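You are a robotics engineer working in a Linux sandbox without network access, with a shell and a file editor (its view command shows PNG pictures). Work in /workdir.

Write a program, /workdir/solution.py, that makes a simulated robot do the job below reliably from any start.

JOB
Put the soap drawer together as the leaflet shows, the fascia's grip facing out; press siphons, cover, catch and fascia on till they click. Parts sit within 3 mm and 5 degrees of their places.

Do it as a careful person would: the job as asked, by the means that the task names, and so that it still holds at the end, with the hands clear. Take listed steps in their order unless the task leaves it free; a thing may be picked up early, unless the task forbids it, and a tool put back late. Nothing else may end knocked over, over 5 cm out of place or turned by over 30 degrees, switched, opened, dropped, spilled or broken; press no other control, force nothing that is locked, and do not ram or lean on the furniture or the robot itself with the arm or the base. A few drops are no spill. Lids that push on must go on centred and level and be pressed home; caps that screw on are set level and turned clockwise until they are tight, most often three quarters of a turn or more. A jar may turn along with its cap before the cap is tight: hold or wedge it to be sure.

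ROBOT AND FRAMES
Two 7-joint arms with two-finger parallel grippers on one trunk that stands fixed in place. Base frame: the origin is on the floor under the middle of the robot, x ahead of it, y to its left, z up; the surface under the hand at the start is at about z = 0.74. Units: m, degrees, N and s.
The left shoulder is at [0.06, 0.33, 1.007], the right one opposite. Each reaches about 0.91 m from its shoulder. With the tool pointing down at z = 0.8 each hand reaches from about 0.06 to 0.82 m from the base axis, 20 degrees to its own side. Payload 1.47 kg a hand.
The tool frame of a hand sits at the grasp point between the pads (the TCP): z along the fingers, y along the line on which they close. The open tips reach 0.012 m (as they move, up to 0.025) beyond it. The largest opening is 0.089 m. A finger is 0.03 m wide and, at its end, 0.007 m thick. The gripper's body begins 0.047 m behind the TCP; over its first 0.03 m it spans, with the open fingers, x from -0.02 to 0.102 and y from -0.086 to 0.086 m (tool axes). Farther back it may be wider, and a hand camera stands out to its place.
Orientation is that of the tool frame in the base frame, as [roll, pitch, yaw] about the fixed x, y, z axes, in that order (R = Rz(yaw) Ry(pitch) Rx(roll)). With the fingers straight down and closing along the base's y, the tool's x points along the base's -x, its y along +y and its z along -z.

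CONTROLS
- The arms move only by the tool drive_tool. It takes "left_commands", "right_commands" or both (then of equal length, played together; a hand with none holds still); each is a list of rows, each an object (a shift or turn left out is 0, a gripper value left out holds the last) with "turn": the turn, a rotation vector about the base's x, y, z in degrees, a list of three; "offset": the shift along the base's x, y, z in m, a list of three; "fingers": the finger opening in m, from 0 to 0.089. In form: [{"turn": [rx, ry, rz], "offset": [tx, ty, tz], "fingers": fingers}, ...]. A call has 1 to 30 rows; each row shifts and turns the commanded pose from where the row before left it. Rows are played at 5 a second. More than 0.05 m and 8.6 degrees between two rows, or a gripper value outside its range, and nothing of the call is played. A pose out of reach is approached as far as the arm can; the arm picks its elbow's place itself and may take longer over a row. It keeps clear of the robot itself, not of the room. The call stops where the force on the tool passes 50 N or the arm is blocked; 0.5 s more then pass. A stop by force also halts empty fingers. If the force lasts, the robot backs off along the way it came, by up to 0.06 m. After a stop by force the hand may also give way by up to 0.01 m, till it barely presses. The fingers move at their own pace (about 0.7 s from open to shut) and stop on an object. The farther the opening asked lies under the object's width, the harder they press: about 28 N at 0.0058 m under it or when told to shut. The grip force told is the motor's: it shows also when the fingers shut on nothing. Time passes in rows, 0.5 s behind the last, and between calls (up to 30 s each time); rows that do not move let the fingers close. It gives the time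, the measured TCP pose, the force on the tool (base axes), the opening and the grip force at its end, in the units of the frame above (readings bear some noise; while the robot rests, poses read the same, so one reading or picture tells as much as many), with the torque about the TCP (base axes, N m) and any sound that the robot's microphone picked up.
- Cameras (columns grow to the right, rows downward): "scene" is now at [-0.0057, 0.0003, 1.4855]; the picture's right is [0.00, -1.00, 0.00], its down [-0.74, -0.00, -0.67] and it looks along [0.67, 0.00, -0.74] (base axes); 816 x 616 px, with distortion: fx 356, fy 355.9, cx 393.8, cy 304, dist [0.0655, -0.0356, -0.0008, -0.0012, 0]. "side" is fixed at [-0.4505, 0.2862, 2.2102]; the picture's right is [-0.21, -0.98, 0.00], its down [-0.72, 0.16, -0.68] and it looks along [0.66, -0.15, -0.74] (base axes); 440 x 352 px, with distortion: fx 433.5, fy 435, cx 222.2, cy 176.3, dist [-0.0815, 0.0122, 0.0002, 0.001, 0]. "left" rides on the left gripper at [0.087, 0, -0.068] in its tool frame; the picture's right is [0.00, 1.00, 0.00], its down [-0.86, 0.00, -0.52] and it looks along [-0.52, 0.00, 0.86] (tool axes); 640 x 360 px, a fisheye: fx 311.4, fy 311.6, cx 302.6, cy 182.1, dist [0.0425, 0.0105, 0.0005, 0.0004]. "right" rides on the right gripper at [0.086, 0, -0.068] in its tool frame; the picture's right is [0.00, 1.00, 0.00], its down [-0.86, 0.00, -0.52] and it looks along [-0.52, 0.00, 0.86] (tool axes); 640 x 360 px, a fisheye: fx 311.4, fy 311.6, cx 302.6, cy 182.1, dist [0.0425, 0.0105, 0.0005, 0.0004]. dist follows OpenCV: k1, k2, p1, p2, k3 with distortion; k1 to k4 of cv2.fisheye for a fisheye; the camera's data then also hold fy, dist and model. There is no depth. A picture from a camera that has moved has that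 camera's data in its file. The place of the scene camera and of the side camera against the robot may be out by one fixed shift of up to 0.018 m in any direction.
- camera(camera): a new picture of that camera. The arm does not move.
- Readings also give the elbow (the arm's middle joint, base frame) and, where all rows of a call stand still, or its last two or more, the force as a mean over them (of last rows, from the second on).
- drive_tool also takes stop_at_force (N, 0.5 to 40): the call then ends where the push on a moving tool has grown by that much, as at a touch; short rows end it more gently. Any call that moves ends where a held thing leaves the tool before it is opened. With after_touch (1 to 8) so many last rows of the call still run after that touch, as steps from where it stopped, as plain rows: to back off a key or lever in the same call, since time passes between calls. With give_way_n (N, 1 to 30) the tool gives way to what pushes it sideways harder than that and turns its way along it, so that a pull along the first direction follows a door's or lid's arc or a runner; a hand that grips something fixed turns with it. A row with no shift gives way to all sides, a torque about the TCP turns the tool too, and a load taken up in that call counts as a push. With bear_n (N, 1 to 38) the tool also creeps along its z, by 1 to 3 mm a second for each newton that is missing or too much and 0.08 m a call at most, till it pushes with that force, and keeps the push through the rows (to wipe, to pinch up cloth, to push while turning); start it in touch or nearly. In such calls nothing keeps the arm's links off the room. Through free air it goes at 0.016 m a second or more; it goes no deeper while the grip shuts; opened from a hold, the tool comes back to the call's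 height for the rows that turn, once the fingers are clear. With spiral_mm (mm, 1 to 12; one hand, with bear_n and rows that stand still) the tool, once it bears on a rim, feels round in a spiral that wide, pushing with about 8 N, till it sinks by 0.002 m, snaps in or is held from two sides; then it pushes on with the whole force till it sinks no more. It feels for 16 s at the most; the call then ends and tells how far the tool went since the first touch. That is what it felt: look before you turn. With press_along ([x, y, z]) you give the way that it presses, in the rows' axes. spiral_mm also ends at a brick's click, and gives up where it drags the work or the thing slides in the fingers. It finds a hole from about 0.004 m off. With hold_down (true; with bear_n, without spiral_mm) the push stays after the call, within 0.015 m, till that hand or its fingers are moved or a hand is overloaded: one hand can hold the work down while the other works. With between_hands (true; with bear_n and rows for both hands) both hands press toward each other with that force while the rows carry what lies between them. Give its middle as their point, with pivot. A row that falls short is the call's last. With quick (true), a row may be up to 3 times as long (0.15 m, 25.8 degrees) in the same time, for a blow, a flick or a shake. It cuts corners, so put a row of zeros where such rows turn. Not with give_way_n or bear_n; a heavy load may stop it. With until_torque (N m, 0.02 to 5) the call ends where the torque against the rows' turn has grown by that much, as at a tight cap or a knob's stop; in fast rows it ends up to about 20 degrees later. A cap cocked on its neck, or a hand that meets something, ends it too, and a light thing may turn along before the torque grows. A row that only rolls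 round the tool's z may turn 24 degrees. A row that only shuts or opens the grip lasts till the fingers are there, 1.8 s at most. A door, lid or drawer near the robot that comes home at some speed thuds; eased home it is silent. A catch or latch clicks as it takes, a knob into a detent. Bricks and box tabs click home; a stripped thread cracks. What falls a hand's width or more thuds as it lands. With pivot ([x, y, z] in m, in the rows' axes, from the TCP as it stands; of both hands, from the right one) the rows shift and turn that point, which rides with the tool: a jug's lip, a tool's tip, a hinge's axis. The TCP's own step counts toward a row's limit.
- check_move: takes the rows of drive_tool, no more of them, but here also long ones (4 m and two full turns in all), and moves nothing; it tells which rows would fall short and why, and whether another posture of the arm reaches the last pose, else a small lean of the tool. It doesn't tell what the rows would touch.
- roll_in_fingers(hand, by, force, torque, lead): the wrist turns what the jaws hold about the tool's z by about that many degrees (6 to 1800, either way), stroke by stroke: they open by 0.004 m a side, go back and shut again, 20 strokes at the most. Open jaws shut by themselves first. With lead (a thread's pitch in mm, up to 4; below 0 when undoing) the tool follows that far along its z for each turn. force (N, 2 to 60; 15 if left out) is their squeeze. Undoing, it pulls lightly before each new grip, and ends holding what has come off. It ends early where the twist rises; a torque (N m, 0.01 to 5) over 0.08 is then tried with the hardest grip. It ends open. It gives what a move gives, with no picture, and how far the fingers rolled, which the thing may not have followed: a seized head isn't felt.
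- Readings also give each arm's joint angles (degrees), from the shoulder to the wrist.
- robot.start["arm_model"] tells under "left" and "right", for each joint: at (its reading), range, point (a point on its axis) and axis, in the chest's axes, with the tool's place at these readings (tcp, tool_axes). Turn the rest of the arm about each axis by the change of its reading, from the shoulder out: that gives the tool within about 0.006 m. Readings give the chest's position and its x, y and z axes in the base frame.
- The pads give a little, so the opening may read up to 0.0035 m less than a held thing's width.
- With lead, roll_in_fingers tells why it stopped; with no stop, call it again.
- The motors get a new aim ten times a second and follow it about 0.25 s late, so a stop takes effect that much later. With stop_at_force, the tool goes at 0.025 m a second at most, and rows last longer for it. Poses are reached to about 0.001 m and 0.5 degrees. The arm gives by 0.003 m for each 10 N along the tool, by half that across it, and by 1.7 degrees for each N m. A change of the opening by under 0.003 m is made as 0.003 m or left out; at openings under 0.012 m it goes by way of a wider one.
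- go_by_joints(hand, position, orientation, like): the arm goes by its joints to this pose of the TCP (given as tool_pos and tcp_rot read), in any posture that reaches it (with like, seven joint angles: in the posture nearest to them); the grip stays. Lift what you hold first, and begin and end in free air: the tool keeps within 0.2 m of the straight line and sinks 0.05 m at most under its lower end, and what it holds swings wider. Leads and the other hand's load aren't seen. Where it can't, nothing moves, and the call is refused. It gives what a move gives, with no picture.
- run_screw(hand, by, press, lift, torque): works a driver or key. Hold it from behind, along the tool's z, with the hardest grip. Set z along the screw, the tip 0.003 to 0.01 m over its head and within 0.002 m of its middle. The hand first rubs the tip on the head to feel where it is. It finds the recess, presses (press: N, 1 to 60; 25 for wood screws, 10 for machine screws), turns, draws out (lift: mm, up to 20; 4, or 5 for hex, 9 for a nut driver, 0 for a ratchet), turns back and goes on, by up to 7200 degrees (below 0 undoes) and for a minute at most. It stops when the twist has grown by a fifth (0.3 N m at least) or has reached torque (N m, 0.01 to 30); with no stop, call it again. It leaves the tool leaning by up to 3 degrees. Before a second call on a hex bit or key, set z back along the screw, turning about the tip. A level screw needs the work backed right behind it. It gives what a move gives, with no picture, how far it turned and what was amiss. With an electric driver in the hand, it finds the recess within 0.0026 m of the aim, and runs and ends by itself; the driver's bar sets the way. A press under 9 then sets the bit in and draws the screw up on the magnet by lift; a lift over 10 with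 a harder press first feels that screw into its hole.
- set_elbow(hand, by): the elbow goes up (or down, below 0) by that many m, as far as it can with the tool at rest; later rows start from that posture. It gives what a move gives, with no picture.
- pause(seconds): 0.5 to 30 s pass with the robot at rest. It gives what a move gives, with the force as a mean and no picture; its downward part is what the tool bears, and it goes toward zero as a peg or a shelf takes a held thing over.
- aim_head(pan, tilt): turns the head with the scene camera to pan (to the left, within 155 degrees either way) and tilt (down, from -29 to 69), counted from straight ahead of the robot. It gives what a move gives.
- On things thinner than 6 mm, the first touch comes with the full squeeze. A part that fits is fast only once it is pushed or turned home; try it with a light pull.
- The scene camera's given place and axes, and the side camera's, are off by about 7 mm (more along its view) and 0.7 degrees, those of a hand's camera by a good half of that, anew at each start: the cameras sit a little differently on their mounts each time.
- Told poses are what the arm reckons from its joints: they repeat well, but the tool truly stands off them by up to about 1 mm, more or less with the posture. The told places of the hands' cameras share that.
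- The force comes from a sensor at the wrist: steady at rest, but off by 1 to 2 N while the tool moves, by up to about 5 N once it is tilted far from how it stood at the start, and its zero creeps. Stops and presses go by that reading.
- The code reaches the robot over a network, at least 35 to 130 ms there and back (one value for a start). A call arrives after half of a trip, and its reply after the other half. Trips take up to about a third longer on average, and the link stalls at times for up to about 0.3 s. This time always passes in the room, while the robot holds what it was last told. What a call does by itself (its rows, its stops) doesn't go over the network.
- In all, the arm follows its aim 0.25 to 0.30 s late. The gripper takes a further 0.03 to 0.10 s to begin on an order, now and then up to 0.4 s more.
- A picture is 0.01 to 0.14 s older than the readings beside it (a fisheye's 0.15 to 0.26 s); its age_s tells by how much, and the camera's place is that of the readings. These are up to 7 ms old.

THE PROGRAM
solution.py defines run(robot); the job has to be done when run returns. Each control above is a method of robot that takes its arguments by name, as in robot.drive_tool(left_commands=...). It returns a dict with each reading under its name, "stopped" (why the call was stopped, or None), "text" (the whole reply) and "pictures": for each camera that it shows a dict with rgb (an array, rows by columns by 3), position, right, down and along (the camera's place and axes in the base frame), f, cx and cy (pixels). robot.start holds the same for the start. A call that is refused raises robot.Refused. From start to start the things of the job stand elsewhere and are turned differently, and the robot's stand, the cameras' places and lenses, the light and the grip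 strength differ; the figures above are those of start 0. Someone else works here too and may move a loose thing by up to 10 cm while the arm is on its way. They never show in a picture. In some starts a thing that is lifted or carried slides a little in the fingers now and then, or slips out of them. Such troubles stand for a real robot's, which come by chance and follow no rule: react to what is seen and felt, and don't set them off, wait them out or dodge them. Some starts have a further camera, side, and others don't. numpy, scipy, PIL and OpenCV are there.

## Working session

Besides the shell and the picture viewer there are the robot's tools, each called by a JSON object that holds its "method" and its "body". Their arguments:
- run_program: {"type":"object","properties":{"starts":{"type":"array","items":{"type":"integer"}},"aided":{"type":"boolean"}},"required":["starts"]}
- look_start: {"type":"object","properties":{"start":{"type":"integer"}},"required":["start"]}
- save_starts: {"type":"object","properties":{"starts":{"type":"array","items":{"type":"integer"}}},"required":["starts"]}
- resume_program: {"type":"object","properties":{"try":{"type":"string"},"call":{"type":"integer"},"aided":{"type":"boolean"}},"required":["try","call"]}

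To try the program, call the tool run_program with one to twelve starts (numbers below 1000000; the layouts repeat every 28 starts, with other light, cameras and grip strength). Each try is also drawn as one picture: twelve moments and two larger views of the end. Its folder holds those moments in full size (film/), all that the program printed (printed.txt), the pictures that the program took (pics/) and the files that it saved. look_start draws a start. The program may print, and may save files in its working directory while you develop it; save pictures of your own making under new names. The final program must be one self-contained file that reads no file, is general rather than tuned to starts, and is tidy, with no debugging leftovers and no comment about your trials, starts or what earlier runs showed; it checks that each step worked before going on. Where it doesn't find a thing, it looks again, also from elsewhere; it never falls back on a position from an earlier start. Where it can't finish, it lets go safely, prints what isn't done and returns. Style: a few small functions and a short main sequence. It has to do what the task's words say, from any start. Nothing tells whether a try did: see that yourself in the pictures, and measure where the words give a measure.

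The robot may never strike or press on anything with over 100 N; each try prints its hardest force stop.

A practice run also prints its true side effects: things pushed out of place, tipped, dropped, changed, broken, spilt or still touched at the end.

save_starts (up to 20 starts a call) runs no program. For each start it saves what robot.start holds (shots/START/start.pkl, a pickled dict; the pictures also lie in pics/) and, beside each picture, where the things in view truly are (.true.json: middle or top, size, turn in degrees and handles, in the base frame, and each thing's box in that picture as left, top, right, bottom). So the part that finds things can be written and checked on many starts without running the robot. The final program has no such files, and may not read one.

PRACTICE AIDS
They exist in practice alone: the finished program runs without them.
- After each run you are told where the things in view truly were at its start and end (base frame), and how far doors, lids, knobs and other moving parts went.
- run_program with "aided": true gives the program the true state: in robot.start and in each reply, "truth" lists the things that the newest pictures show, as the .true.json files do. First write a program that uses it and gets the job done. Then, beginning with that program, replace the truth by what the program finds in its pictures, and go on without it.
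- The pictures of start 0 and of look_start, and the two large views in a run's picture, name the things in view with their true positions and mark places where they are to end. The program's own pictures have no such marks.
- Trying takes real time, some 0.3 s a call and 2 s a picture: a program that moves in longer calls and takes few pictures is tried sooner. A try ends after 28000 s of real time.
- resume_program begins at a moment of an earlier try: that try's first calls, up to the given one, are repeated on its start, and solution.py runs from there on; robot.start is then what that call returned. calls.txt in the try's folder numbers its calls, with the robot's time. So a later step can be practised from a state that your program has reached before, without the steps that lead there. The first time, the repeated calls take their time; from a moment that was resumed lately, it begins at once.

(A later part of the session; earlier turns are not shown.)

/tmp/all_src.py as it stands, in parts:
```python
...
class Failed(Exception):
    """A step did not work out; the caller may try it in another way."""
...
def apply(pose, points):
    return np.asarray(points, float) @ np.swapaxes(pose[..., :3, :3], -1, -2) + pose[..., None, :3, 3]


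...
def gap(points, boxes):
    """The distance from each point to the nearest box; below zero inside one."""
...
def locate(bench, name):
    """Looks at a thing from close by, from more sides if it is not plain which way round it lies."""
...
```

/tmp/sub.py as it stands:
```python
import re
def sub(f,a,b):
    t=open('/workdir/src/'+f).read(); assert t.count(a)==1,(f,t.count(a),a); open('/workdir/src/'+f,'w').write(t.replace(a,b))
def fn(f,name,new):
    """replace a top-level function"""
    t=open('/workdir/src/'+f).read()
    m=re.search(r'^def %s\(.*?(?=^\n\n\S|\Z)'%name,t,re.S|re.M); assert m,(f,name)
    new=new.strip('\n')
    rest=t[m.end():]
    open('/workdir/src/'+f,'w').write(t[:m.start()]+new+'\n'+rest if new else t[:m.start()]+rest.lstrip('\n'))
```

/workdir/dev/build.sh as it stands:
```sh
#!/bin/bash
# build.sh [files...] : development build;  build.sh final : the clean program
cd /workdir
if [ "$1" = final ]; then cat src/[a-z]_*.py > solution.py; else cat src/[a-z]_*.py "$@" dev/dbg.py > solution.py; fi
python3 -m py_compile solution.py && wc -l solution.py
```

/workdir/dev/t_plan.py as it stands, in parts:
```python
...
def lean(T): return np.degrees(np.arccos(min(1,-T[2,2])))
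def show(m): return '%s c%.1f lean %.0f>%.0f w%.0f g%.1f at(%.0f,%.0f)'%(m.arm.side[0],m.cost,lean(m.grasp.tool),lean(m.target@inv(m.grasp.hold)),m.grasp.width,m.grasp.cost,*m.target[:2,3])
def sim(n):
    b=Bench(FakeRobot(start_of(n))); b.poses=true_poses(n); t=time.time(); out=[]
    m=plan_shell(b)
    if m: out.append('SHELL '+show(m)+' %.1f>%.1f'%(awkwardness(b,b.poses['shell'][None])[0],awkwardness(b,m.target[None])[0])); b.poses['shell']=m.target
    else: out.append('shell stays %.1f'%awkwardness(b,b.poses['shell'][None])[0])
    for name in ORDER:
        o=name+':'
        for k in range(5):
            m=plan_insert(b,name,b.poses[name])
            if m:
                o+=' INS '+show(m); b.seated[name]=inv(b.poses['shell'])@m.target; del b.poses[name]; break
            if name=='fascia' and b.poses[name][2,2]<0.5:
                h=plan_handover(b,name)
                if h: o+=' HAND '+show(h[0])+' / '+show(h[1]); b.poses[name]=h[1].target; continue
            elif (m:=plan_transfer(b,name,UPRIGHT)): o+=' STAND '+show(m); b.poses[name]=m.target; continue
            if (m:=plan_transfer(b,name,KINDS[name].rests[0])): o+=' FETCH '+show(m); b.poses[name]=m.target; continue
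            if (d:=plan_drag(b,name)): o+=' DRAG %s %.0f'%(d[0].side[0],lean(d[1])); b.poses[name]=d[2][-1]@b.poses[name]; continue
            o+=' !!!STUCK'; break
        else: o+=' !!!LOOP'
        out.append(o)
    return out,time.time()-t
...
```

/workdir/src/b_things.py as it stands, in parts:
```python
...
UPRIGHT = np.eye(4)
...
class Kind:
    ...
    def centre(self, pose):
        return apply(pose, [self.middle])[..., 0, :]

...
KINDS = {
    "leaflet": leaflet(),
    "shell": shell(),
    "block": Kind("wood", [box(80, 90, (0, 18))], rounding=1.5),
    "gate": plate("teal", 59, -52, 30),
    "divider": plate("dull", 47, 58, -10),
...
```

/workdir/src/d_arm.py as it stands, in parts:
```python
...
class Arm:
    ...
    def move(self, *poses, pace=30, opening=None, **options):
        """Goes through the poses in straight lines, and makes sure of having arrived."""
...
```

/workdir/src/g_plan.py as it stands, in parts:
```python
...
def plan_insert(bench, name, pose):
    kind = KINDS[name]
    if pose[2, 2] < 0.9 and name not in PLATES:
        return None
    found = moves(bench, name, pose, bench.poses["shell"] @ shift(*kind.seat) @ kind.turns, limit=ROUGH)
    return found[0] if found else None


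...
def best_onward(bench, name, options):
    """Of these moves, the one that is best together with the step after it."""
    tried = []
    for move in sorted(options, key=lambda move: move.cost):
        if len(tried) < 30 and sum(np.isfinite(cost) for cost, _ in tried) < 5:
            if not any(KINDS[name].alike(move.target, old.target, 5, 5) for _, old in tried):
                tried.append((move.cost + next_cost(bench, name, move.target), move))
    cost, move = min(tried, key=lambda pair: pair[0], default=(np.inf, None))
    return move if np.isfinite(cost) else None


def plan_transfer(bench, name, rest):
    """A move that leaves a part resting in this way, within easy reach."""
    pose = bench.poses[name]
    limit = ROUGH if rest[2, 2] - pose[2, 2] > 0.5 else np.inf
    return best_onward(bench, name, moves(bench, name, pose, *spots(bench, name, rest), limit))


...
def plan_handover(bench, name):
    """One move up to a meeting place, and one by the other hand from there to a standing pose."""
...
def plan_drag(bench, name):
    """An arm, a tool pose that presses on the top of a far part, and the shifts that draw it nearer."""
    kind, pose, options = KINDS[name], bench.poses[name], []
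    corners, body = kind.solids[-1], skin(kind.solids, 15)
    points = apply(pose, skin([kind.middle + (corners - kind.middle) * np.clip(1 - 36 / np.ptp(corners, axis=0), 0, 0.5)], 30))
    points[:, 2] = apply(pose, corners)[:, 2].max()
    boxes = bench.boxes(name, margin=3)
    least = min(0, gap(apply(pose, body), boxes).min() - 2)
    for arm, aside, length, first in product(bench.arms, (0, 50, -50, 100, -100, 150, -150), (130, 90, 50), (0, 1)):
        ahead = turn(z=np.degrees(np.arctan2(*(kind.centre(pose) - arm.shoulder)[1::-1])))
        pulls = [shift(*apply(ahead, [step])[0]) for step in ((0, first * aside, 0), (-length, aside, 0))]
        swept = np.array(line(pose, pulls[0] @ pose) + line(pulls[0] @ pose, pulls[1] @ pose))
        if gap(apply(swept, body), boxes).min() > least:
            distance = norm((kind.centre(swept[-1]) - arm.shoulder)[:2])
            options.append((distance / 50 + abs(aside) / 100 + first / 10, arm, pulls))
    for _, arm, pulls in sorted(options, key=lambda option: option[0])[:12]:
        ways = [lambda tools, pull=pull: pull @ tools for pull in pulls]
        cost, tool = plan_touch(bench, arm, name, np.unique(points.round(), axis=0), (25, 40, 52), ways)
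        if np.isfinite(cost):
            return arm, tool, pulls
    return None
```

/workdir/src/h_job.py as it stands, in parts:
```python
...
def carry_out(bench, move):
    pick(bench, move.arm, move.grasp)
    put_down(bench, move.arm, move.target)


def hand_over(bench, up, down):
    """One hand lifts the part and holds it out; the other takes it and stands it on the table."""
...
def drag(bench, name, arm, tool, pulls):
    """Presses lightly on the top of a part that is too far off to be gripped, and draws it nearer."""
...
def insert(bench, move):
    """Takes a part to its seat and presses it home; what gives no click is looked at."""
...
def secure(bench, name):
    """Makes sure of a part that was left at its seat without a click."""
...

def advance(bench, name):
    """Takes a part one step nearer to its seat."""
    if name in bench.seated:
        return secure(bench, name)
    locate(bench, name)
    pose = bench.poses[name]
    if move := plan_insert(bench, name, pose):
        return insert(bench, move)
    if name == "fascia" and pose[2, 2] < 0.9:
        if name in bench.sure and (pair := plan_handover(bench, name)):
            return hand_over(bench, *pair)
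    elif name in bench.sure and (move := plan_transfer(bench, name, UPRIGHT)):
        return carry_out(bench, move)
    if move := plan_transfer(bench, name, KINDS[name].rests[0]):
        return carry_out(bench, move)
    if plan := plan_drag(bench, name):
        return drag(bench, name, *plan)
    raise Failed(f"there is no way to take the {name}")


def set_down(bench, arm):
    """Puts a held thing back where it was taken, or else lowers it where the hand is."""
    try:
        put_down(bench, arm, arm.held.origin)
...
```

```bash
cd /workdir/dev; cat off.py | head -70; cat > /tmp/e1.py <<'EOF'
exec(open('/tmp/sub.py').read())
sub('g_plan.py','''    cost, move = min(tried, key=lambda pair: pair[0], default=(np.inf, None))
    return move if np.isfinite(cost) else None''','''    cost, move = min(tried, key=lambda pair: pair[0], default=(np.inf, None))
    return replace(move, cost=cost) if np.isfinite(cost) else None''')
sub('g_plan.py','''    """Of these moves, the one that is best together with the step after it."""''','''    """Of these moves, the one that is best together with the step after it, at the cost of both."""''')
fn('h_job.py','advance','''
def advance(bench, name):
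    """Takes a part one step nearer to its seat."""
    if name in bench.seated:
        return secure(bench, name)
    locate(bench, name)
    direct = plan_insert(bench, name, bench.poses[name])
    if direct and direct.cost < 5:
        return insert(bench, direct)
    if name == "fascia" and bench.poses[name][2, 2] < 0.9:
        if name in bench.sure and (pair := plan_handover(bench, name)):
            return hand_over(bench, *pair)
    elif name in bench.sure and (move := plan_transfer(bench, name, UPRIGHT)):
        if not direct or move.cost < direct.cost:
            return carry_out(bench, move)
    if direct:
        return insert(bench, direct)
    if move := plan_transfer(bench, name, KINDS[name].rests[0]):
        return carry_out(bench, move)
    if plan := plan_drag(bench, name):
        return drag(bench, name, *plan)
    raise Failed(f"there is no way to take the {name}")
''')
t=open('/workdir/dev/t_plan.py').read()
t=t.replace('''            m=plan_insert(b,name,b.poses[name])
            if m:
''','''            m=plan_insert(b,name,b.poses[name])
            if m and m.cost>=5 and (m2:=plan_transfer(b,name,UPRIGHT)) and m2.cost<m.cost: o+=' RESTAND(%.1f) '%m.cost+show(m2); b.poses[name]=m2.target; continue
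            if m:
''')
t=t.replace("o+=' DRAG %s %.0f'%(d[0].side[0],lean(d[1]));","o+=' DRAG %s %.0f %s %s'%(d[0].side[0],lean(d[1]),d[2][0][:2,3].round(),d[2][1][:2,3].round());")
open('/workdir/dev/t_plan.py','w').write(t)
EOF
python3 /tmp/e1.py; bash build.sh; (python3 t_plan.py "[14]" q > /tmp/p14.txt &  python3 t_plan.py "[24]" q > /tmp/p24.txt; wait; cat /tmp/p14.txt /tmp/p24.txt)
```

```text
"""offline harness"""
import glob,pickle,sys,time,json
_src=''.join(open(f).read() for f in sorted(glob.glob('/workdir/src/[a-z]_*.py')))
open('/tmp/all_src.py','w').write(_src)
exec(compile(_src,'/tmp/all_src.py','exec'))
np.set_printoptions(precision=2,suppress=True,linewidth=170)
def pz(T):
    return '(%.1f %.1f %.1f | %.1f %.1f %.1f)'%(*T[:3,3],*Rotation.from_matrix(T[:3,:3]).as_euler('xyz',degrees=True))
class FakeRobot:
    class Refused(Exception): pass
    def __init__(s,start): s.start=start
def start_of(n): return pickle.load(open(f'/workdir/shots/{n%28}/start.pkl','rb'))
def truth_of(n):
    t={}
    for f in glob.glob(f'/workdir/shots/{n%28}/pics/*.true.json'):
        j=json.load(open(f))
        for o in (j if isinstance(j,list) else j.get('things',j)): t[o['name']]=o
    return t
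TN={'shell':'soap drawer shell','gate':'liquid gate','divider':'prewash divider','blue siphon':'blue siphon','green siphon':'green siphon','cover':'softener cover','catch':'release catch','fascia':'drawer fascia','block':'slotted block'}
def load(run):
    run=run if '/' in run else '/workdir/runs/'+run
    L=pickle.load(open(run+'/log.pkl','rb'))
    n=int(run.split('start')[-1])
    rb=FakeRobot(start_of(n)); shots=[]; col={}
    for v in L:
        a=Arm(rb,v['cam'],v['state'])
        if 'mount' in v: a.mount=v['mount']; a.table=v['table']
        s=Shot(a,v['pic']); s.tag=v.get('tag'); s.log=v
        if v.get('colour') is not None: a.table_colour=v['colour']
        else: a.table_colour=col.setdefault(v['cam'],table_colour(s))
        shots.append(s)
    return shots
def start_shots(n):
    st=start_of(n); rb=FakeRobot(st); out=[]
    for side in('left','right'):
        a=Arm(rb,side,st); s=Shot(a,st['pictures'][side]); a.table_colour=table_colour(s); out.append(s)
    return out
def mont(ims,cols,out='/tmp/a.png',sc=1):
    ims=[i if i.ndim==3 else np.dstack([i]*3) for i in ims]
    ims=[cv2.resize(i,None,fx=sc,fy=sc,interpolation=cv2.INTER_CUBIC) if sc!=1 else i for i in ims]
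    h=max(i.shape[0] for i in ims); w=max(i.shape[1] for i in ims)
    rows=-(-len(ims)//cols)
    M=np.zeros((h*rows,w*cols,3),np.uint8)
    for k,i in enumerate(ims):
        M[k//cols*h:k//cols*h+i.shape[0],k%cols*w:k%cols*w+i.shape[1]]=np.clip(i,0,255)
    cv2.imwrite(out,M[...,::-1])
def draw(shot,items,sc=1,crop=None,boxes=()):
    im=cv2.resize(shot.rgb,None,fx=sc,fy=sc,interpolation=cv2.INTER_CUBIC); px=[]
    for kind,pose in items:
        m=measure(shot,kind,pose,boxes,3)
        if m is None: continue
        for p,c in zip(m[1],m[4]):
            cv2.circle(im,tuple(np.int32(np.round(((p+0.5)*sc-0.5)*16))),12,(255,255*float(c),0),-1,cv2.LINE_8,4)
        px.append(m[1])
    if crop and px:
        c=(np.vstack(px).min(0)+np.vstack(px).max(0))/2*sc
        x,y=np.clip(c-np.array(crop)/2,0,np.array(im.shape[1::-1])-crop).astype(int)
        im=im[y:y+crop[1],x:x+crop[0]]
    return im
def rectified(shot,area,cell,z=0):
    x,y=np.meshgrid(np.arange(area[0],area[2],cell),np.arange(area[1],area[3],cell))
    p=shot.project(np.stack([x.ravel(),y.ravel(),0*x.ravel()+z],1)).reshape(*x.shape,2).astype(np.float32)
    return cv2.remap(shot.rgb,p[...,0],p[...,1],cv2.INTER_LINEAR)
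def true_pose(name,truth):
    o=[o for o in truth or [] if o['name']==TN.get(name)]
    if not o: return None
    o=o[0]; k=KINDS[name]; x,y,z=np.array(o['centre'])*1000-(0,0,740); yaw=o['yaw']
    if name=='shell': return shift(x,y)@turn(z=yaw)@shift(0,12,0)
    if name=='block': return shift(x,y)@turn(z=yaw+90)
    if name in PLATES: return shift(x,y,4)@turn(z=yaw) if o['tilt']<5 and abs(z-38)<2 else None
1649 solution.py
14
  46s
  SHELL l c5.2 lean 15>15 w3 g0.4 at(570,390) 16.1>1.5
  catch: STAND r c3.5 lean 28>62 w24 g0.7 at(440,-90) INS l c0.8 lean 0>0 w24 g0.0 at(649,337)
  fascia: HAND l c2.8 lean 28>60 w72 g1.9 at(540,80) / r c1.5 lean 0>0 w22 g0.0 at(470,-30) INS l c0.5 lean 0>0 w22 g0.0 at(463,452)
24
  35s
  SHELL l c0.8 lean 0>0 w3 g0.0 at(480,0) 5.0>0.0
  green siphon: STAND r c3.6 lean 28>62 w24 g0.7 at(560,-210) INS r c0.4 lean 0>0 w24 g0.0 at(438,-4)
  blue siphon: FETCH l c2.6 lean 0>0 w20 g0.0 at(560,192) STAND l c2.8 lean 35>55 w20 g0.9 at(560,300) INS l c0.3 lean 0>0 w20 g0.0 at(529,18)
  catch: STAND r c3.6 lean 28>62 w24 g0.7 at(560,-180) INS r c0.7 lean 0>0 w24 g0.0 at(386,-16)
  fascia: DRAG l 40 [0. 0.] [-89.  14.] DRAG r 52 [0. 0.] [-11. -70.] !!!STUCK
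```

View /workdir/shots/24/pics/000_scene.png

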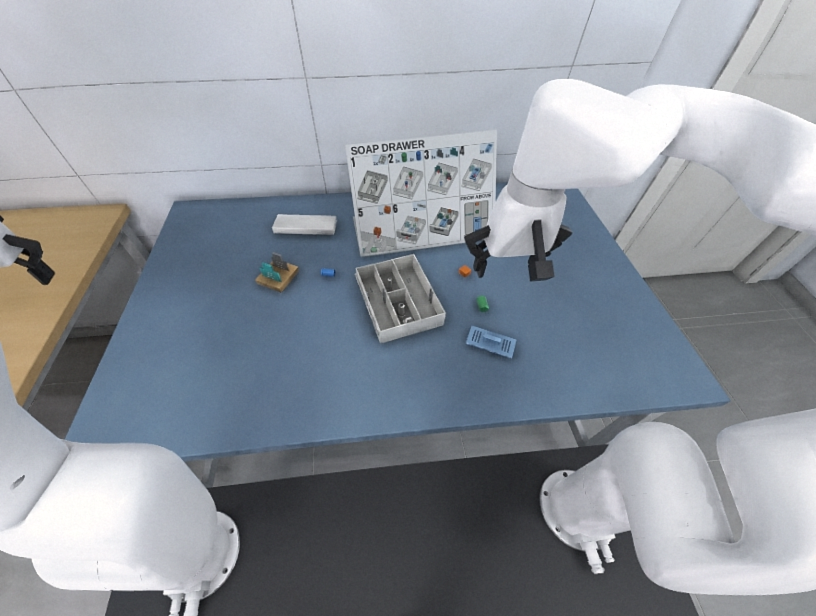

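```bash
cd /workdir/dev; cat > /tmp/e1.py <<'EOF'
exec(open('/tmp/sub.py').read())
sub('g_plan.py','''product(bench.arms, (0, 50, -50, 100, -100, 150, -150), (130, 90, 50), (0, 1)):''','''product(bench.arms, range(-250, 251, 50), (170, 130, 90, 50), (0, 1)):''')
sub('g_plan.py','''        if gap(apply(swept, body), boxes).min() > least:
            distance = norm((kind.centre(swept[-1]) - arm.shoulder)[:2])
            options.append((distance / 50 + abs(aside) / 100 + first / 10, arm, pulls))
''','''        distance = norm((kind.centre(swept[-1]) - arm.shoulder)[:2])
        if gap(apply(swept, body), boxes).min() > least:
            options.append((max(distance, 630) / 40 + (length + abs(aside)) / 200 + first / 10, arm, pulls))
''')
EOF
python3 /tmp/e1.py; bash build.sh; (python3 t_plan.py "[24,0,7,9,15]" q > /tmp/p14.txt &  python3 t_plan.py "[16,17,21,25,27]" q > /tmp/p24.txt; wait; cat /tmp/p14.txt /tmp/p24.txt | grep -E "^[0-9]|DRAG|!!!")
```

```text
1649 solution.py
24
  fascia: DRAG l 40 [0. 0.] [-89.  14.] DRAG l 25 [ 30. 198.] [-138.  223.] HAND l c1.9 lean 3>55 w72 g1.2 at(540,80) / r c2.7 lean 0>0 w22 g0.0 at(560,-210) INS r c0.7 lean 0>0 w22 g0.0 at(600,28)
0
  fascia: DRAG l 25 [0. 0.] [-130.    6.] HAND l c2.0 lean 3>35 w72 g1.2 at(450,-80) / r c2.1 lean 0>0 w22 g0.0 at(440,-180) INS r c0.7 lean 0>0 w22 g0.0 at(603,64)
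7
  fascia: DRAG l 25 [-18. -98.] [-146.  -75.] HAND l c2.0 lean 3>55 w72 g1.2 at(540,80) / r c2.1 lean 0>0 w22 g0.0 at(560,-300) INS r c0.6 lean 0>0 w22 g0.0 at(322,6)
9
  fascia: DRAG l 25 [22. 97.] [-26. 109.] HAND l c2.0 lean 3>35 w72 g1.2 at(540,-80) / r c1.8 lean 0>0 w22 g0.0 at(350,-120) INS l c0.5 lean 0>0 w22 g0.0 at(454,84)
15
  fascia: DRAG l 25 [0. 0.] [-168.  -23.] HAND l c2.0 lean 3>55 w72 g1.2 at(540,80) / r c1.4 lean 0>0 w22 g0.0 at(350,150) INS r c0.4 lean 0>0 w22 g0.0 at(538,-17)
16
  fascia: DRAG l 25 [0. 0.] [-128.   20.] HAND l c1.9 lean 3>35 w72 g1.2 at(540,-80) / r c1.6 lean 0>0 w22 g0.0 at(380,150) INS r c0.6 lean 0>0 w22 g0.0 at(666,-84)
17
  fascia: DRAG l 40 [0. 0.] [-169.   18.] HAND l c2.0 lean 3>35 w72 g1.2 at(450,-80) / r c1.9 lean 0>0 w22 g0.0 at(350,-150) INS r c0.6 lean 0>0 w22 g0.0 at(591,6)
21
  fascia: DRAG l 25 [  2. 200.] [-168.  201.] HAND l c2.1 lean 3>35 w72 g1.2 at(450,-80) / r c2.0 lean 0>0 w22 g0.0 at(440,-60) INS l c0.6 lean 0>0 w22 g0.0 at(663,164)
25
  fascia: DRAG l 40 [0. 0.] [-168.   27.] HAND l c2.3 lean 15>38 w72 g1.1 at(450,-80) / r c2.5 lean 15>15 w22 g0.4 at(440,-240) INS r c0.8 lean 0>0 w22 g0.0 at(424,10)
27
  fascia: DRAG l 25 [0. 0.] [-170.   -1.] HAND l c2.0 lean 3>55 w72 g1.2 at(540,80) / r c1.8 lean 0>0 w22 g0.0 at(350,-120) INS l c0.4 lean 0>0 w22 g0.0 at(469,101)
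```

{"method": "run_program", "body": {"starts": [56,63,65,80,70,73,77,61,67,57,58,60], "aided": true}}

```text
start 56: the program ran to its end; ended at 728 s after 416 calls; force stops 0; side effects: none; picture: runs/012_start56/film.png
truly, at the start (base frame, m): soap drawer shell middle [0.674, 0.087, 0.766], turned 92.0 degrees; liquid gate middle [0.599, 0.267, 0.778], turned -97.0 degrees; prewash divider middle [0.642, 0.262, 0.778], turned -97.0 degrees; blue siphon middle [0.543, -0.101, 0.75], turned 121.0 degrees; green siphon middle [0.587, -0.224, 0.752], turned 93.0 degrees; softener cover middle [0.73, -0.239, 0.753], turned -70.0 degrees; release catch middle [0.628, -0.114, 0.749], turned -177.0 degrees; drawer fascia middle [0.84, 0.292, 0.751], turned 91.0 degrees; slotted block middle [0.62, 0.264, 0.749], turned -7.0 degrees
truly, at the end (base frame, m): soap drawer shell middle [0.5, 0.066, 0.766], turned 92.0 degrees; liquid gate middle [0.46, 0.013, 0.778], turned -88.0 degrees; prewash divider middle [0.497, 0.124, 0.778], turned -88.0 degrees; blue siphon middle [0.54, 0.073, 0.767], turned -44.0 degrees; green siphon middle [0.446, 0.07, 0.767], turned -119.0 degrees; softener cover middle [0.541, 0.073, 0.797], turned 92.0 degrees; release catch middle [0.393, 0.069, 0.791], turned -88.0 degrees; drawer fascia middle [0.611, 0.069, 0.782], turned 92.0 degrees; slotted block middle [0.62, 0.264, 0.749], turned -7.0 degrees
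Trying again, as the catch slipped out of the fingers.
The soap drawer is together.

start 63: the program ran to its end; ended at 700 s after 389 calls; force stops 0; side effects: none; picture: runs/012_start63/film.png
truly, at the start (base frame, m): soap drawer shell middle [0.426, -0.032, 0.766], turned -110.0 degrees; liquid gate middle [0.589, 0.259, 0.778], turned -77.0 degrees; prewash divider middle [0.632, 0.269, 0.778], turned -77.0 degrees; blue siphon middle [0.673, 0.07, 0.75], turned 164.0 degrees; green siphon middle [0.66, -0.095, 0.752], turned -28.0 degrees; softener cover middle [0.476, -0.298, 0.753], turned -80.0 degrees; release catch middle [0.655, -0.011, 0.749], turned 175.0 degrees; drawer fascia middle [0.808, 0.194, 0.751], turned -87.0 degrees; slotted block middle [0.611, 0.264, 0.749], turned 13.0 degrees
truly, at the end (base frame, m): soap drawer shell middle [0.429, -0.038, 0.766], turned -110.0 degrees; liquid gate middle [0.487, -0.004, 0.778], turned -110.0 degrees; prewash divider middle [0.411, -0.093, 0.778], turned -110.0 degrees; blue siphon middle [0.39, -0.03, 0.767], turned 126.0 degrees; green siphon middle [0.478, -0.062, 0.767], turned 112.0 degrees; softener cover middle [0.388, -0.029, 0.797], turned 70.0 degrees; release catch middle [0.528, -0.081, 0.791], turned 70.0 degrees; drawer fascia middle [0.325, 0.001, 0.782], turned -111.0 degrees; slotted block middle [0.611, 0.264, 0.749], turned 13.0 degrees
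The soap drawer is together.

start 65: the program ran to its end; ended at 675 s after 378 calls; force stops 0; side effects: none; picture: runs/012_start65/film.png
truly, at the start (base frame, m): soap drawer shell middle [0.565, 0.086, 0.766], turned -90.0 degrees; liquid gate middle [0.644, 0.421, 0.778], turned -101.0 degrees; prewash divider middle [0.687, 0.413, 0.778], turned -101.0 degrees; blue siphon middle [0.597, 0.289, 0.75], turned -123.0 degrees; green siphon middle [0.65, -0.083, 0.752], turned 176.0 degrees; softener cover middle [0.537, -0.113, 0.753], turned 24.0 degrees; release catch middle [0.441, -0.179, 0.749], turned -73.0 degrees; drawer fascia middle [0.76, 0.168, 0.751], turned 80.0 degrees; slotted block middle [0.665, 0.417, 0.749], turned -11.0 degrees
truly, at the end (base frame, m): soap drawer shell middle [0.572, 0.085, 0.766], turned -89.0 degrees; liquid gate middle [0.613, 0.137, 0.778], turned -89.0 degrees; prewash divider middle [0.574, 0.027, 0.778], turned -89.0 degrees; green siphon middle [0.626, 0.079, 0.767], turned 14.0 degrees; softener cover middle [0.531, 0.078, 0.797], turned 91.0 degrees; release catch middle [0.679, 0.08, 0.791], turned 91.0 degrees; drawer fascia middle [0.46, 0.083, 0.782], turned -89.0 degrees; slotted block middle [0.665, 0.417, 0.749], turned -11.0 degrees
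The soap drawer is together.

start 80: the program ran to its end; ended at 693 s after 395 calls; force stops 0; side effects: none; picture: runs/012_start80/film.png
truly, at the start (base frame, m): soap drawer shell middle [0.582, -0.058, 0.766], turned 103.0 degrees; liquid gate middle [0.675, 0.278, 0.778], turned -120.0 degrees; prewash divider middle [0.713, 0.257, 0.778], turned -120.0 degrees; blue siphon middle [0.69, 0.127, 0.75], turned 76.0 degrees; green siphon middle [0.532, -0.28, 0.752], turned 178.0 degrees; softener cover middle [0.418, -0.272, 0.753], turned 152.0 degrees; release catch middle [0.656, -0.261, 0.749], turned -57.0 degrees; drawer fascia middle [0.904, 0.201, 0.751], turned -98.0 degrees; slotted block middle [0.694, 0.268, 0.749], turned -30.0 degrees
truly, at the end (base frame, m): soap drawer shell middle [0.505, -0.061, 0.766], turned 104.0 degrees; liquid gate middle [0.477, -0.122, 0.778], turned 104.0 degrees; prewash divider middle [0.49, -0.005, 0.778], turned 104.0 degrees; green siphon middle [0.451, -0.068, 0.767], turned -75.0 degrees; softener cover middle [0.544, -0.045, 0.797], turned 104.0 degrees; release catch middle [0.4, -0.08, 0.791], turned 104.0 degrees; drawer fascia middle [0.614, -0.034, 0.782], turned 104.0 degrees
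Trying again, as the shell is not where it was.
The soap drawer is together.

start 70: the program ran to its end; ended at 687 s after 402 calls; force stops 0; side effects: none; picture: runs/012_start70/film.png
truly, at the start (base frame, m): soap drawer shell middle [0.652, -0.064, 0.766], turned -150.0 degrees; liquid gate middle [0.493, 0.16, 0.778], turned -99.0 degrees; prewash divider middle [0.536, 0.152, 0.778], turned -99.0 degrees; blue siphon middle [0.457, 0.019, 0.75], turned -13.0 degrees; green siphon middle [0.474, -0.068, 0.752], turned -175.0 degrees; softener cover middle [0.621, -0.328, 0.753], turned -178.0 degrees; release catch middle [0.446, -0.236, 0.749], turned -27.0 degrees; drawer fascia middle [0.822, 0.24, 0.751], turned -59.0 degrees; slotted block middle [0.514, 0.156, 0.749], turned -9.0 degrees
truly, at the end (base frame, m): soap drawer shell middle [0.568, 0.394, 0.766], turned -118.0 degrees; liquid gate middle [0.629, 0.421, 0.778], turned -118.0 degrees; prewash divider middle [0.542, 0.343, 0.778], turned -118.0 degrees; blue siphon middle [0.53, 0.408, 0.767], turned -150.0 degrees; green siphon middle [0.612, 0.363, 0.767], turned 161.0 degrees; softener cover middle [0.529, 0.409, 0.797], turned -118.0 degrees; release catch middle [0.659, 0.338, 0.791], turned -118.0 degrees; drawer fascia middle [0.47, 0.448, 0.782], turned -119.0 degrees
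The soap drawer is together.

start 73: the program ran to its end; ended at 682 s after 409 calls; force stops 0; side effects: none; picture: runs/012_start73/film.png
truly, at the start (base frame, m): soap drawer shell middle [0.609, 0.014, 0.766], turned 64.0 degrees; liquid gate middle [0.543, 0.275, 0.778], turned -89.0 degrees; prewash divider middle [0.587, 0.276, 0.778], turned -89.0 degrees; blue siphon middle [0.646, 0.23, 0.75], turned 12.0 degrees; green siphon middle [0.716, -0.253, 0.752], turned 112.0 degrees; softener cover middle [0.495, -0.243, 0.753], turned 151.0 degrees; release catch middle [0.643, -0.183, 0.749], turned 52.0 degrees; drawer fascia middle [0.908, 0.242, 0.751], turned 106.0 degrees; slotted block middle [0.565, 0.276, 0.749], turned 1.0 degrees; soap drawer leaflet middle [0.941, -0.104, 0.873], turned -97.0 degrees
truly, at the end (base frame, m): soap drawer shell middle [0.5, 0.059, 0.766], turned 66.0 degrees; liquid gate middle [0.441, 0.029, 0.778], turned -114.0 degrees; prewash divider middle [0.522, 0.113, 0.778], turned -114.0 degrees; green siphon middle [0.453, 0.087, 0.767], turned -131.0 degrees; softener cover middle [0.54, 0.048, 0.797], turned -114.0 degrees; release catch middle [0.405, 0.109, 0.791], turned -114.0 degrees; drawer fascia middle [0.602, 0.014, 0.782], turned 66.0 degrees; slotted block middle [0.565, 0.276, 0.749], turned 1.0 degrees
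The soap drawer is together.

start 77: the program ran to its end; ended at 680 s after 400 calls; force stops 1, the hardest at 50 N; side effects: none; picture: runs/012_start77/film.png
truly, at the start (base frame, m): soap drawer shell middle [0.552, 0.163, 0.766], turned 90.0 degrees; liquid gate middle [0.659, 0.329, 0.778], turned -65.0 degrees; prewash divider middle [0.699, 0.348, 0.778], turned -65.0 degrees; blue siphon middle [0.563, 0.361, 0.75], turned 113.0 degrees; green siphon middle [0.539, -0.083, 0.752], turned -146.0 degrees; softener cover middle [0.781, 0.152, 0.753], turned 84.0 degrees; release catch middle [0.585, -0.154, 0.749], turned 60.0 degrees; drawer fascia middle [0.847, 0.324, 0.751], turned 80.0 degrees; slotted block middle [0.679, 0.338, 0.749], turned 25.0 degrees
truly, at the end (base frame, m): soap drawer shell middle [0.571, 0.157, 0.766], turned 91.0 degrees; liquid gate middle [0.53, 0.105, 0.778], turned -89.0 degrees; prewash divider middle [0.569, 0.215, 0.778], turned -89.0 degrees; blue siphon middle [0.611, 0.163, 0.767], turned -45.0 degrees; green siphon middle [0.517, 0.163, 0.767], turned -107.0 degrees; softener cover middle [0.613, 0.163, 0.797], turned 91.0 degrees; release catch middle [0.464, 0.162, 0.791], turned -89.0 degrees; drawer fascia middle [0.683, 0.158, 0.782], turned 91.0 degrees; slotted block middle [0.679, 0.338, 0.749], turned 25.0 degrees
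Trying again, as the blue siphon slipped out of the fingers.
The soap drawer is together.

start 61: the program ran to its end; ended at 630 s after 369 calls; force stops 0; side effects: none; picture: runs/012_start61/film.png
truly, at the start (base frame, m): soap drawer shell middle [0.56, -0.001, 0.766], turned 107.0 degrees; liquid gate middle [0.65, 0.356, 0.778], turned -102.0 degrees; prewash divider middle [0.693, 0.348, 0.778], turned -102.0 degrees; blue siphon middle [0.603, 0.235, 0.75], turned -152.0 degrees; green siphon middle [0.677, -0.313, 0.752], turned 65.0 degrees; softener cover middle [0.539, -0.249, 0.753], turned -132.0 degrees; release catch middle [0.683, -0.188, 0.749], turned 19.0 degrees; drawer fascia middle [0.815, 0.237, 0.751], turned 31.0 degrees; slotted block middle [0.672, 0.352, 0.749], turned -12.0 degrees
truly, at the end (base frame, m): soap drawer shell middle [0.576, 0.005, 0.766], turned 107.0 degrees; liquid gate middle [0.551, -0.057, 0.778], turned -73.0 degrees; prewash divider middle [0.558, 0.06, 0.778], turned 107.0 degrees; blue siphon middle [0.613, 0.023, 0.767], turned 104.0 degrees; green siphon middle [0.523, -0.004, 0.767], turned 122.0 degrees; softener cover middle [0.614, 0.023, 0.797], turned 107.0 degrees; release catch middle [0.472, -0.019, 0.791], turned 107.0 degrees; drawer fascia middle [0.683, 0.037, 0.782], turned 107.0 degrees; slotted block middle [0.672, 0.352, 0.749], turned -12.0 degrees
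The soap drawer is together.

start 67: the program ran to its end; ended at 615 s after 350 calls; force stops 0; side effects: none; picture: runs/012_start67/film.png
truly, at the start (base frame, m): soap drawer shell middle [0.513, -0.057, 0.766], turned 2.0 degrees; liquid gate middle [0.53, 0.142, 0.778], turned -75.0 degrees; prewash divider middle [0.573, 0.154, 0.778], turned -75.0 degrees; blue siphon middle [0.592, 0.302, 0.75], turned 61.0 degrees; green siphon middle [0.65, -0.447, 0.752], turned -104.0 degrees; softener cover middle [0.708, -0.086, 0.753], turned -107.0 degrees; release catch middle [0.53, -0.322, 0.749], turned 156.0 degrees; drawer fascia middle [0.813, 0.186, 0.751], turned 50.0 degrees; slotted block middle [0.551, 0.148, 0.749], turned 15.0 degrees
truly, at the end (base frame, m): soap drawer shell middle [0.521, -0.049, 0.766], turned 2.0 degrees; liquid gate middle [0.469, -0.009, 0.778], turned 2.0 degrees; prewash divider middle [0.58, -0.046, 0.778], turned 2.0 degrees; blue siphon middle [0.529, -0.089, 0.767], turned 36.0 degrees; green siphon middle [0.526, 0.005, 0.767], turned -12.0 degrees; softener cover middle [0.529, -0.09, 0.797], turned 2.0 degrees; release catch middle [0.524, 0.058, 0.791], turned -178.0 degrees; drawer fascia middle [0.525, -0.161, 0.782], turned 2.0 degrees
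The soap drawer is together.

start 57: the program ran to its end; ended at 1088 s after 746 calls; force stops 0; side effects: none; picture: runs/012_start57/film.png
truly, at the start (base frame, m): soap drawer shell middle [0.695, 0.05, 0.766], turned -150.0 degrees; liquid gate middle [0.542, 0.285, 0.778], turned -60.0 degrees; prewash divider middle [0.58, 0.307, 0.778], turned -60.0 degrees; blue siphon middle [0.72, 0.388, 0.75], turned -27.0 degrees; green siphon middle [0.694, -0.229, 0.752], turned 177.0 degrees; softener cover middle [0.574, -0.219, 0.753], turned -118.0 degrees; release catch middle [0.477, 0.043, 0.749], turned 16.0 degrees; drawer fascia middle [0.908, 0.33, 0.751], turned -21.0 degrees; slotted block middle [0.561, 0.296, 0.749], turned 30.0 degrees
truly, at the end (base frame, m): soap drawer shell middle [0.418, -0.084, 0.766], turned -120.0 degrees; liquid gate middle [0.481, -0.059, 0.778], turned 60.0 degrees; prewash divider middle [0.391, -0.135, 0.778], turned -120.0 degrees; blue siphon middle [0.381, -0.069, 0.767], turned 49.0 degrees; green siphon middle [0.462, -0.116, 0.767], turned 177.0 degrees; softener cover middle [0.379, -0.069, 0.797], turned -120.0 degrees; release catch middle [0.508, -0.142, 0.791], turned -119.0 degrees; drawer fascia middle [0.321, -0.029, 0.782], turned -120.0 degrees; slotted block middle [0.56, 0.296, 0.749], turned 30.0 degrees
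Trying again, as the cover does not go into its seat.
Trying again, as the cover does not go into its seat.
Trying again, as the cover does not go into its seat.
Trying again, as the cover does not go into its seat.
Trying again, as the cover does not go into its seat.
The soap drawer is together.

start 58: the program ran to its end; ended at 848 s after 494 calls; force stops 0; side effects: none; picture: runs/012_start58/film.png
truly, at the start (base frame, m): soap drawer shell middle [0.648, -0.031, 0.766], turned -86.0 degrees; liquid gate middle [0.656, 0.279, 0.778], turned -99.0 degrees; prewash divider middle [0.699, 0.272, 0.778], turned -99.0 degrees; blue siphon middle [0.447, 0.137, 0.75], turned 97.0 degrees; green siphon middle [0.609, -0.234, 0.752], turned 138.0 degrees; softener cover middle [0.402, 0.04, 0.753], turned 37.0 degrees; release catch middle [0.52, -0.226, 0.749], turned -70.0 degrees; drawer fascia middle [0.639, 0.151, 0.751], turned -164.0 degrees; slotted block middle [0.677, 0.275, 0.749], turned -9.0 degrees
truly, at the end (base frame, m): soap drawer shell middle [0.414, 0.329, 0.766], turned -86.0 degrees; liquid gate middle [0.446, 0.591, 0.743], turned -88.0 degrees; prewash divider middle [0.667, 0.212, 0.758], turned 75.0 degrees; blue siphon middle [0.374, 0.32, 0.767], turned -42.0 degrees; green siphon middle [0.468, 0.327, 0.767], turned -131.0 degrees; softener cover middle [0.402, 0.04, 0.753], turned 37.0 degrees; release catch middle [0.52, -0.226, 0.749], turned -70.0 degrees; drawer fascia middle [0.639, 0.151, 0.751], turned -164.0 degrees; slotted block middle [0.676, 0.272, 0.749], turned -8.0 degrees; soap drawer leaflet middle [0.903, -0.081, 0.873], turned -88.0 degrees
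Trying again, as the green siphon slipped out of the fingers.
Trying again, as the divider slipped out of the fingers.
Trying again, as there is no way to take the divider.
Trying again, as the divider is not where it was.
Trying again, as the divider does not sit in the fingers as it should.
Trying again, as there is no way to take the divider.
Trying again, as there is no way to take the divider.
Trying again, as there is no way to take the divider.
Trying again, as there is no way to take the divider.
Trying again, as there is no way to take the divider.
Trying again, as there is no way to take the divider.
Trying again, as there is no way to take the divider.
Trying again, as there is no way to take the divider.
Trying again, as there is no way to take the divider.
Trying again, as there is no way to take the divider.
Trying again, as there is no way to take the divider.
Trying again, as there is no way to take the divider.
Stopping, as the divider could not be put in place.
Not home: divider, gate, cover, catch, fascia

start 60: the program ran to its end; ended at 780 s after 458 calls; force stops 0; side effects: none; picture: runs/012_start60/film.png
truly, at the start (base frame, m): soap drawer shell middle [0.519, -0.038, 0.766], turned 152.0 degrees; liquid gate middle [0.578, 0.24, 0.778], turned -111.0 degrees; prewash divider middle [0.619, 0.225, 0.778], turned -111.0 degrees; blue siphon middle [0.736, 0.251, 0.75], turned -22.0 degrees; green siphon middle [0.492, -0.23, 0.752], turned 98.0 degrees; softener cover middle [0.726, -0.109, 0.753], turned -147.0 degrees; release catch middle [0.708, -0.243, 0.749], turned 91.0 degrees; drawer fascia middle [0.768, 0.074, 0.751], turned 67.0 degrees
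truly, at the end (base frame, m): soap drawer shell middle [0.527, -0.032, 0.766], turned 153.0 degrees; liquid gate middle [0.555, -0.093, 0.778], turned 153.0 degrees; prewash divider middle [0.475, -0.008, 0.778], turned 153.0 degrees; green siphon middle [0.498, -0.078, 0.767], turned -71.0 degrees; softener cover middle [0.54, 0.008, 0.797], turned 153.0 degrees; release catch middle [0.474, -0.125, 0.791], turned -27.0 degrees; drawer fascia middle [0.577, 0.068, 0.782], turned 153.0 degrees
Trying again, as the catch slipped out of the fingers.
The soap drawer is together.
```

```bash
cd /workdir; cp -r src src_012; ls runs/012_start58; grep -n -A200 "INSERT divider" runs/012_start58/log.txt | cut -c1-210 | head -70
```

```text
calls.txt
film
film.png
log.pkl
log.txt
pics
printed.txt
replies.txt
solution.py
74:[451|c242|p34] INSERT divider l c0.8 lean 0>0 w28 g0.0 at(419,272)
75-[457|c246|p35]   see block s0.79 e0.0 up1 (671.9 276.5) y-99 sure true(677 275 9 y-9 t0)
76-[457|c246|p35]   see divider s0.48 e0.0 up1 (698.9 272.1) y-99 sure true(699 272 38 y-99 t0)
77-[466|c251|p35] !! Failed: the divider slipped out of the fingers (686.3 269.8 163.7 | 179.8 0.3 8.5) (420.2 -589.5 240.6 | -179.9 0.1 0.2)
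78-[470|c255|p36]   see shell s0.85 e0.0 up1 (425.2 330.3) y-85 sure true(414 329 26 y-86 t0)
79-[474|c259|p37]   see block s0.92 e0.0 up1 (677.4 275.5) y-99 sure true(677 276 9 y-9 t0)
80-[474|c259|p37]   see divider s0.24 e0.0 up1 (656.0 273.3) y-98 sure true(669 215 18 y74 t104)
81-[481|c263|p38]   see block s0.86 e0.0 up1 (677.1 275.6) y-99 sure true(677 276 9 y-9 t0)
82-[481|c263|p38]   see divider  [] sure true(669 215 18 y74 t104)
83-[502|c281|p42]   see shell s0.79 e0.0 up1 (424.7 330.3) y-85 sure true(414 329 26 y-86 t0)
84-[502|c281|p42]   see block s0.81 e0.0 up1 (676.7 276.9) y81 sure 
85-[502|c281|p42]   see block s0.81 e0.0 up1 (676.8 276.9) y81 sure 
86-[502|c281|p42]   see gate s0.50 e0.0 up1 (654.8 280.0) y80 sure true(656 279 38 y-99 t0)
87-[502|c281|p42]   see block s0.81 e0.0 up1 (676.7 276.9) y81 sure 
88-[502|c281|p42]   see divider s0.26 e0.0 up0 (687.0 217.6) y92 sure true(669 215 18 y74 t104)
89-[502|c281|p42]   see cover s0.64 e0.0 up1 (400.3 39.8) y38 sure true(402 40 13 y37 t0)
90-[502|c281|p42]   see fascia s0.87 e0.0 up0 | s0.81 e0.0 up0 (637.7 152.0) y-164  true(639 151 11 y-164 t87)
91-[502|c281|p42]   see catch s0.70 e0.0 up0 | s0.70 e0.0 up0 | s0.66 e0.0 up0 | s0.59 e0.0 up0 | s0.57 e0.0 up0 | s0.56 e0.0 up1 | s0.54 e0.0 up1 (518.1 -225.4) y-71  true(520 -226 9 y-70 t90)
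92-[526|c287|p43]   see block s0.90 e0.0 up1 (676.6 275.7) y81 sure true(677 276 9 y-9 t0)
93-[526|c287|p43]   see divider s0.27 e0.0 up0 (688.1 223.2) y70 sure true(669 215 18 y74 t104)
94-[535|c291|p44]   see block s0.82 e0.0 up1 (677.1 276.4) y81 sure true(677 276 9 y-9 t0)
95-[535|c291|p44]   see divider s0.26 e0.0 up0 (661.5 219.2) y-101 sure true(669 215 18 y74 t104)
96-[535|c291|p44] !! Failed: there is no way to take the divider
97-[545|c297|p45]   see shell s0.84 e0.0 up1 (425.4 330.8) y-85 sure true(414 329 26 y-86 t0)
98-[550|c301|p46]   see block s0.95 e0.0 up1 (677.1 276.8) y81 sure true(677 276 9 y-9 t0)
99-[550|c301|p46]   see divider s0.24 e0.0 up0 (663.1 213.3) y-92 sure true(669 215 18 y74 t104)
100-[558|c305|p47]   see block s0.87 e0.0 up1 (677.1 276.7) y81 sure true(677 276 9 y-9 t0)
101-[558|c305|p47]   see divider s0.22 e0.0 up0 (662.7 217.4) y-95 sure true(669 215 18 y74 t104)
102-[564|c309|p48]   see block s0.72 e0.0 up1 (677.1 276.7) y81 sure true(677 276 9 y-9 t0)
103-[564|c309|p48]   see divider  [] sure true(669 215 18 y74 t104)
104-[585|c327|p52]   see shell s0.80 e0.0 up1 (424.6 330.4) y-85 sure true(414 329 26 y-86 t0)
105-[585|c327|p52]   see block s0.79 e0.0 up1 (676.5 277.0) y81 sure 
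106-[585|c327|p52]   see block s0.79 e0.0 up1 (676.5 277.0) y81 sure 
107-[585|c327|p52]   see gate s0.53 e0.0 up1 (654.7 279.9) y81 sure true(656 279 38 y-99 t0)
108-[585|c327|p52]   see block s0.80 e0.0 up1 (676.5 277.0) y81 sure 
109-[585|c327|p52]   see divider s0.28 e0.0 up0 | s0.25 e0.0 up0 (670.8 218.2) y-90 sure true(669 215 18 y74 t104)
110-[585|c327|p52]   see cover s0.63 e0.0 up1 (400.3 39.8) y38 sure true(402 40 13 y37 t0)
111-[585|c327|p52]   see fascia s0.88 e0.0 up0 | s0.82 e0.0 up0 (637.8 152.3) y-164  true(639 151 11 y-164 t87)
112-[585|c327|p52]   see catch s0.72 e0.0 up0 | s0.72 e0.0 up0 | s0.69 e0.0 up0 | s0.60 e0.0 up0 | s0.59 e0.0 up0 | s0.57 e0.0 up1 | s0.55 e0.0 up0 (518.0 -225.4) y111  true(520 -226 9 y-70 t90)
113-[610|c333|p53]   see block s0.53 e0.0 up1 (675.7 277.5) y84 sure true(677 276 9 y-9 t0)
114-[610|c333|p53]   see divider s0.28 e0.0 up1 (680.1 306.0) y172 sure true(669 215 18 y74 t104)
115:[610|c333|p53] INSERT divider l c1.1 lean 15>15 w28 g0.4 at(419,272)
116-[617|c337|p54]   see block s0.92 e0.0 up1 (677.5 276.5) y81 sure true(677 276 9 y-9 t0)
117-[617|c337|p54]   see divider s0.33 e0.0 up1 | s0.27 e0.0 up1 (657.6 280.5) y79 sure true(669 215 18 y74 t104)
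118-[617|c337|p54] !! Failed: the divider is not where it was
119-[623|c341|p55]   see shell s0.86 e0.0 up1 (425.5 330.4) y-85 sure true(414 329 26 y-86 t0)
120-[627|c345|p56]   see block s0.95 e0.0 up1 (677.5 276.2) y81 sure true(677 276 9 y-9 t0)
121-[627|c345|p56]   see divider s0.40 e0.0 up1 (656.5 277.0) y81 sure true(669 215 18 y74 t104)
122:[627|c345|p56] INSERT divider l c0.6 lean 0>0 w28 g0.0 at(420,272)
123-[633|c349|p57]   see block s0.88 e0.0 up1 (677.3 275.9) y-99 sure true(677 276 9 y-9 t0)
124-[633|c349|p57]   see divider s0.20 e0.0 up1 (658.5 273.3) y-101 sure true(669 215 18 y74 t104)
125-[645|c357|p58]   poor hold s0.15
126-[645|c357|p58] !! Failed: the divider does not sit in the fingers as it should
127-[650|c359|p58] !! Failed: the left hand finds no clear way
128-[660|c361|p58]   touch 4N True z 77.7 left 5.1 
129-[666|c367|p59]   see shell s0.79 e0.0 up1 (425.4 330.0) y-85 sure true(414 329 26 y-86 t0)
130-[671|c371|p60]   see block  [] sure true(676 272 9 y-8 t0)
131-[671|c371|p60]   see divider  []  true(667 212 18 y75 t104)
132-[677|c375|p61]   see block  [] sure true(676 272 9 y-8 t0)
133-[677|c375|p61]   see divider  []  true(667 212 18 y75 t104)
134-[704|c394|p65]   see shell s0.78 e0.0 up1 (424.8 330.6) y-85 sure true(414 329 26 y-86 t0)
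135-[704|c394|p65]   see block s0.79 e0.0 up1 (675.3 274.1) y83 sure 
136-[704|c394|p65]   see block s0.79 e0.0 up1 (675.3 274.1) y83 sure 
137-[704|c394|p65]   see gate  []  true(446 591 3 y-88 t88)
138-[704|c394|p65]   see block s0.79 e0.0 up1 (675.3 274.1) y83 sure 
139-[704|c394|p65]   see divider s0.31 e0.0 up0 | s0.26 e0.0 up0 (669.8 216.9) y-84 sure true(667 212 18 y75 t104)
140-[704|c394|p65]   see cover s0.63 e0.0 up1 (400.4 39.8) y38 sure true(402 40 13 y37 t0)
141-[704|c394|p65]   see fascia s0.87 e0.0 up0 | s0.81 e0.0 up0 (637.7 152.3) y-164  true(639 151 11 y-164 t87)
142-[704|c394|p65]   see catch s0.75 e0.0 up0 | s0.75 e0.0 up0 | s0.71 e0.0 up0 | s0.60 e0.0 up1 | s0.59 e0.0 up0 (517.9 -225.4) y-70  true(520 -226 9 y-70 t90)
143-[728|c400|p66]   see block s0.92 e0.0 up1 (675.2 272.8) y82 sure true(676 272 9 y-8 t0)
```

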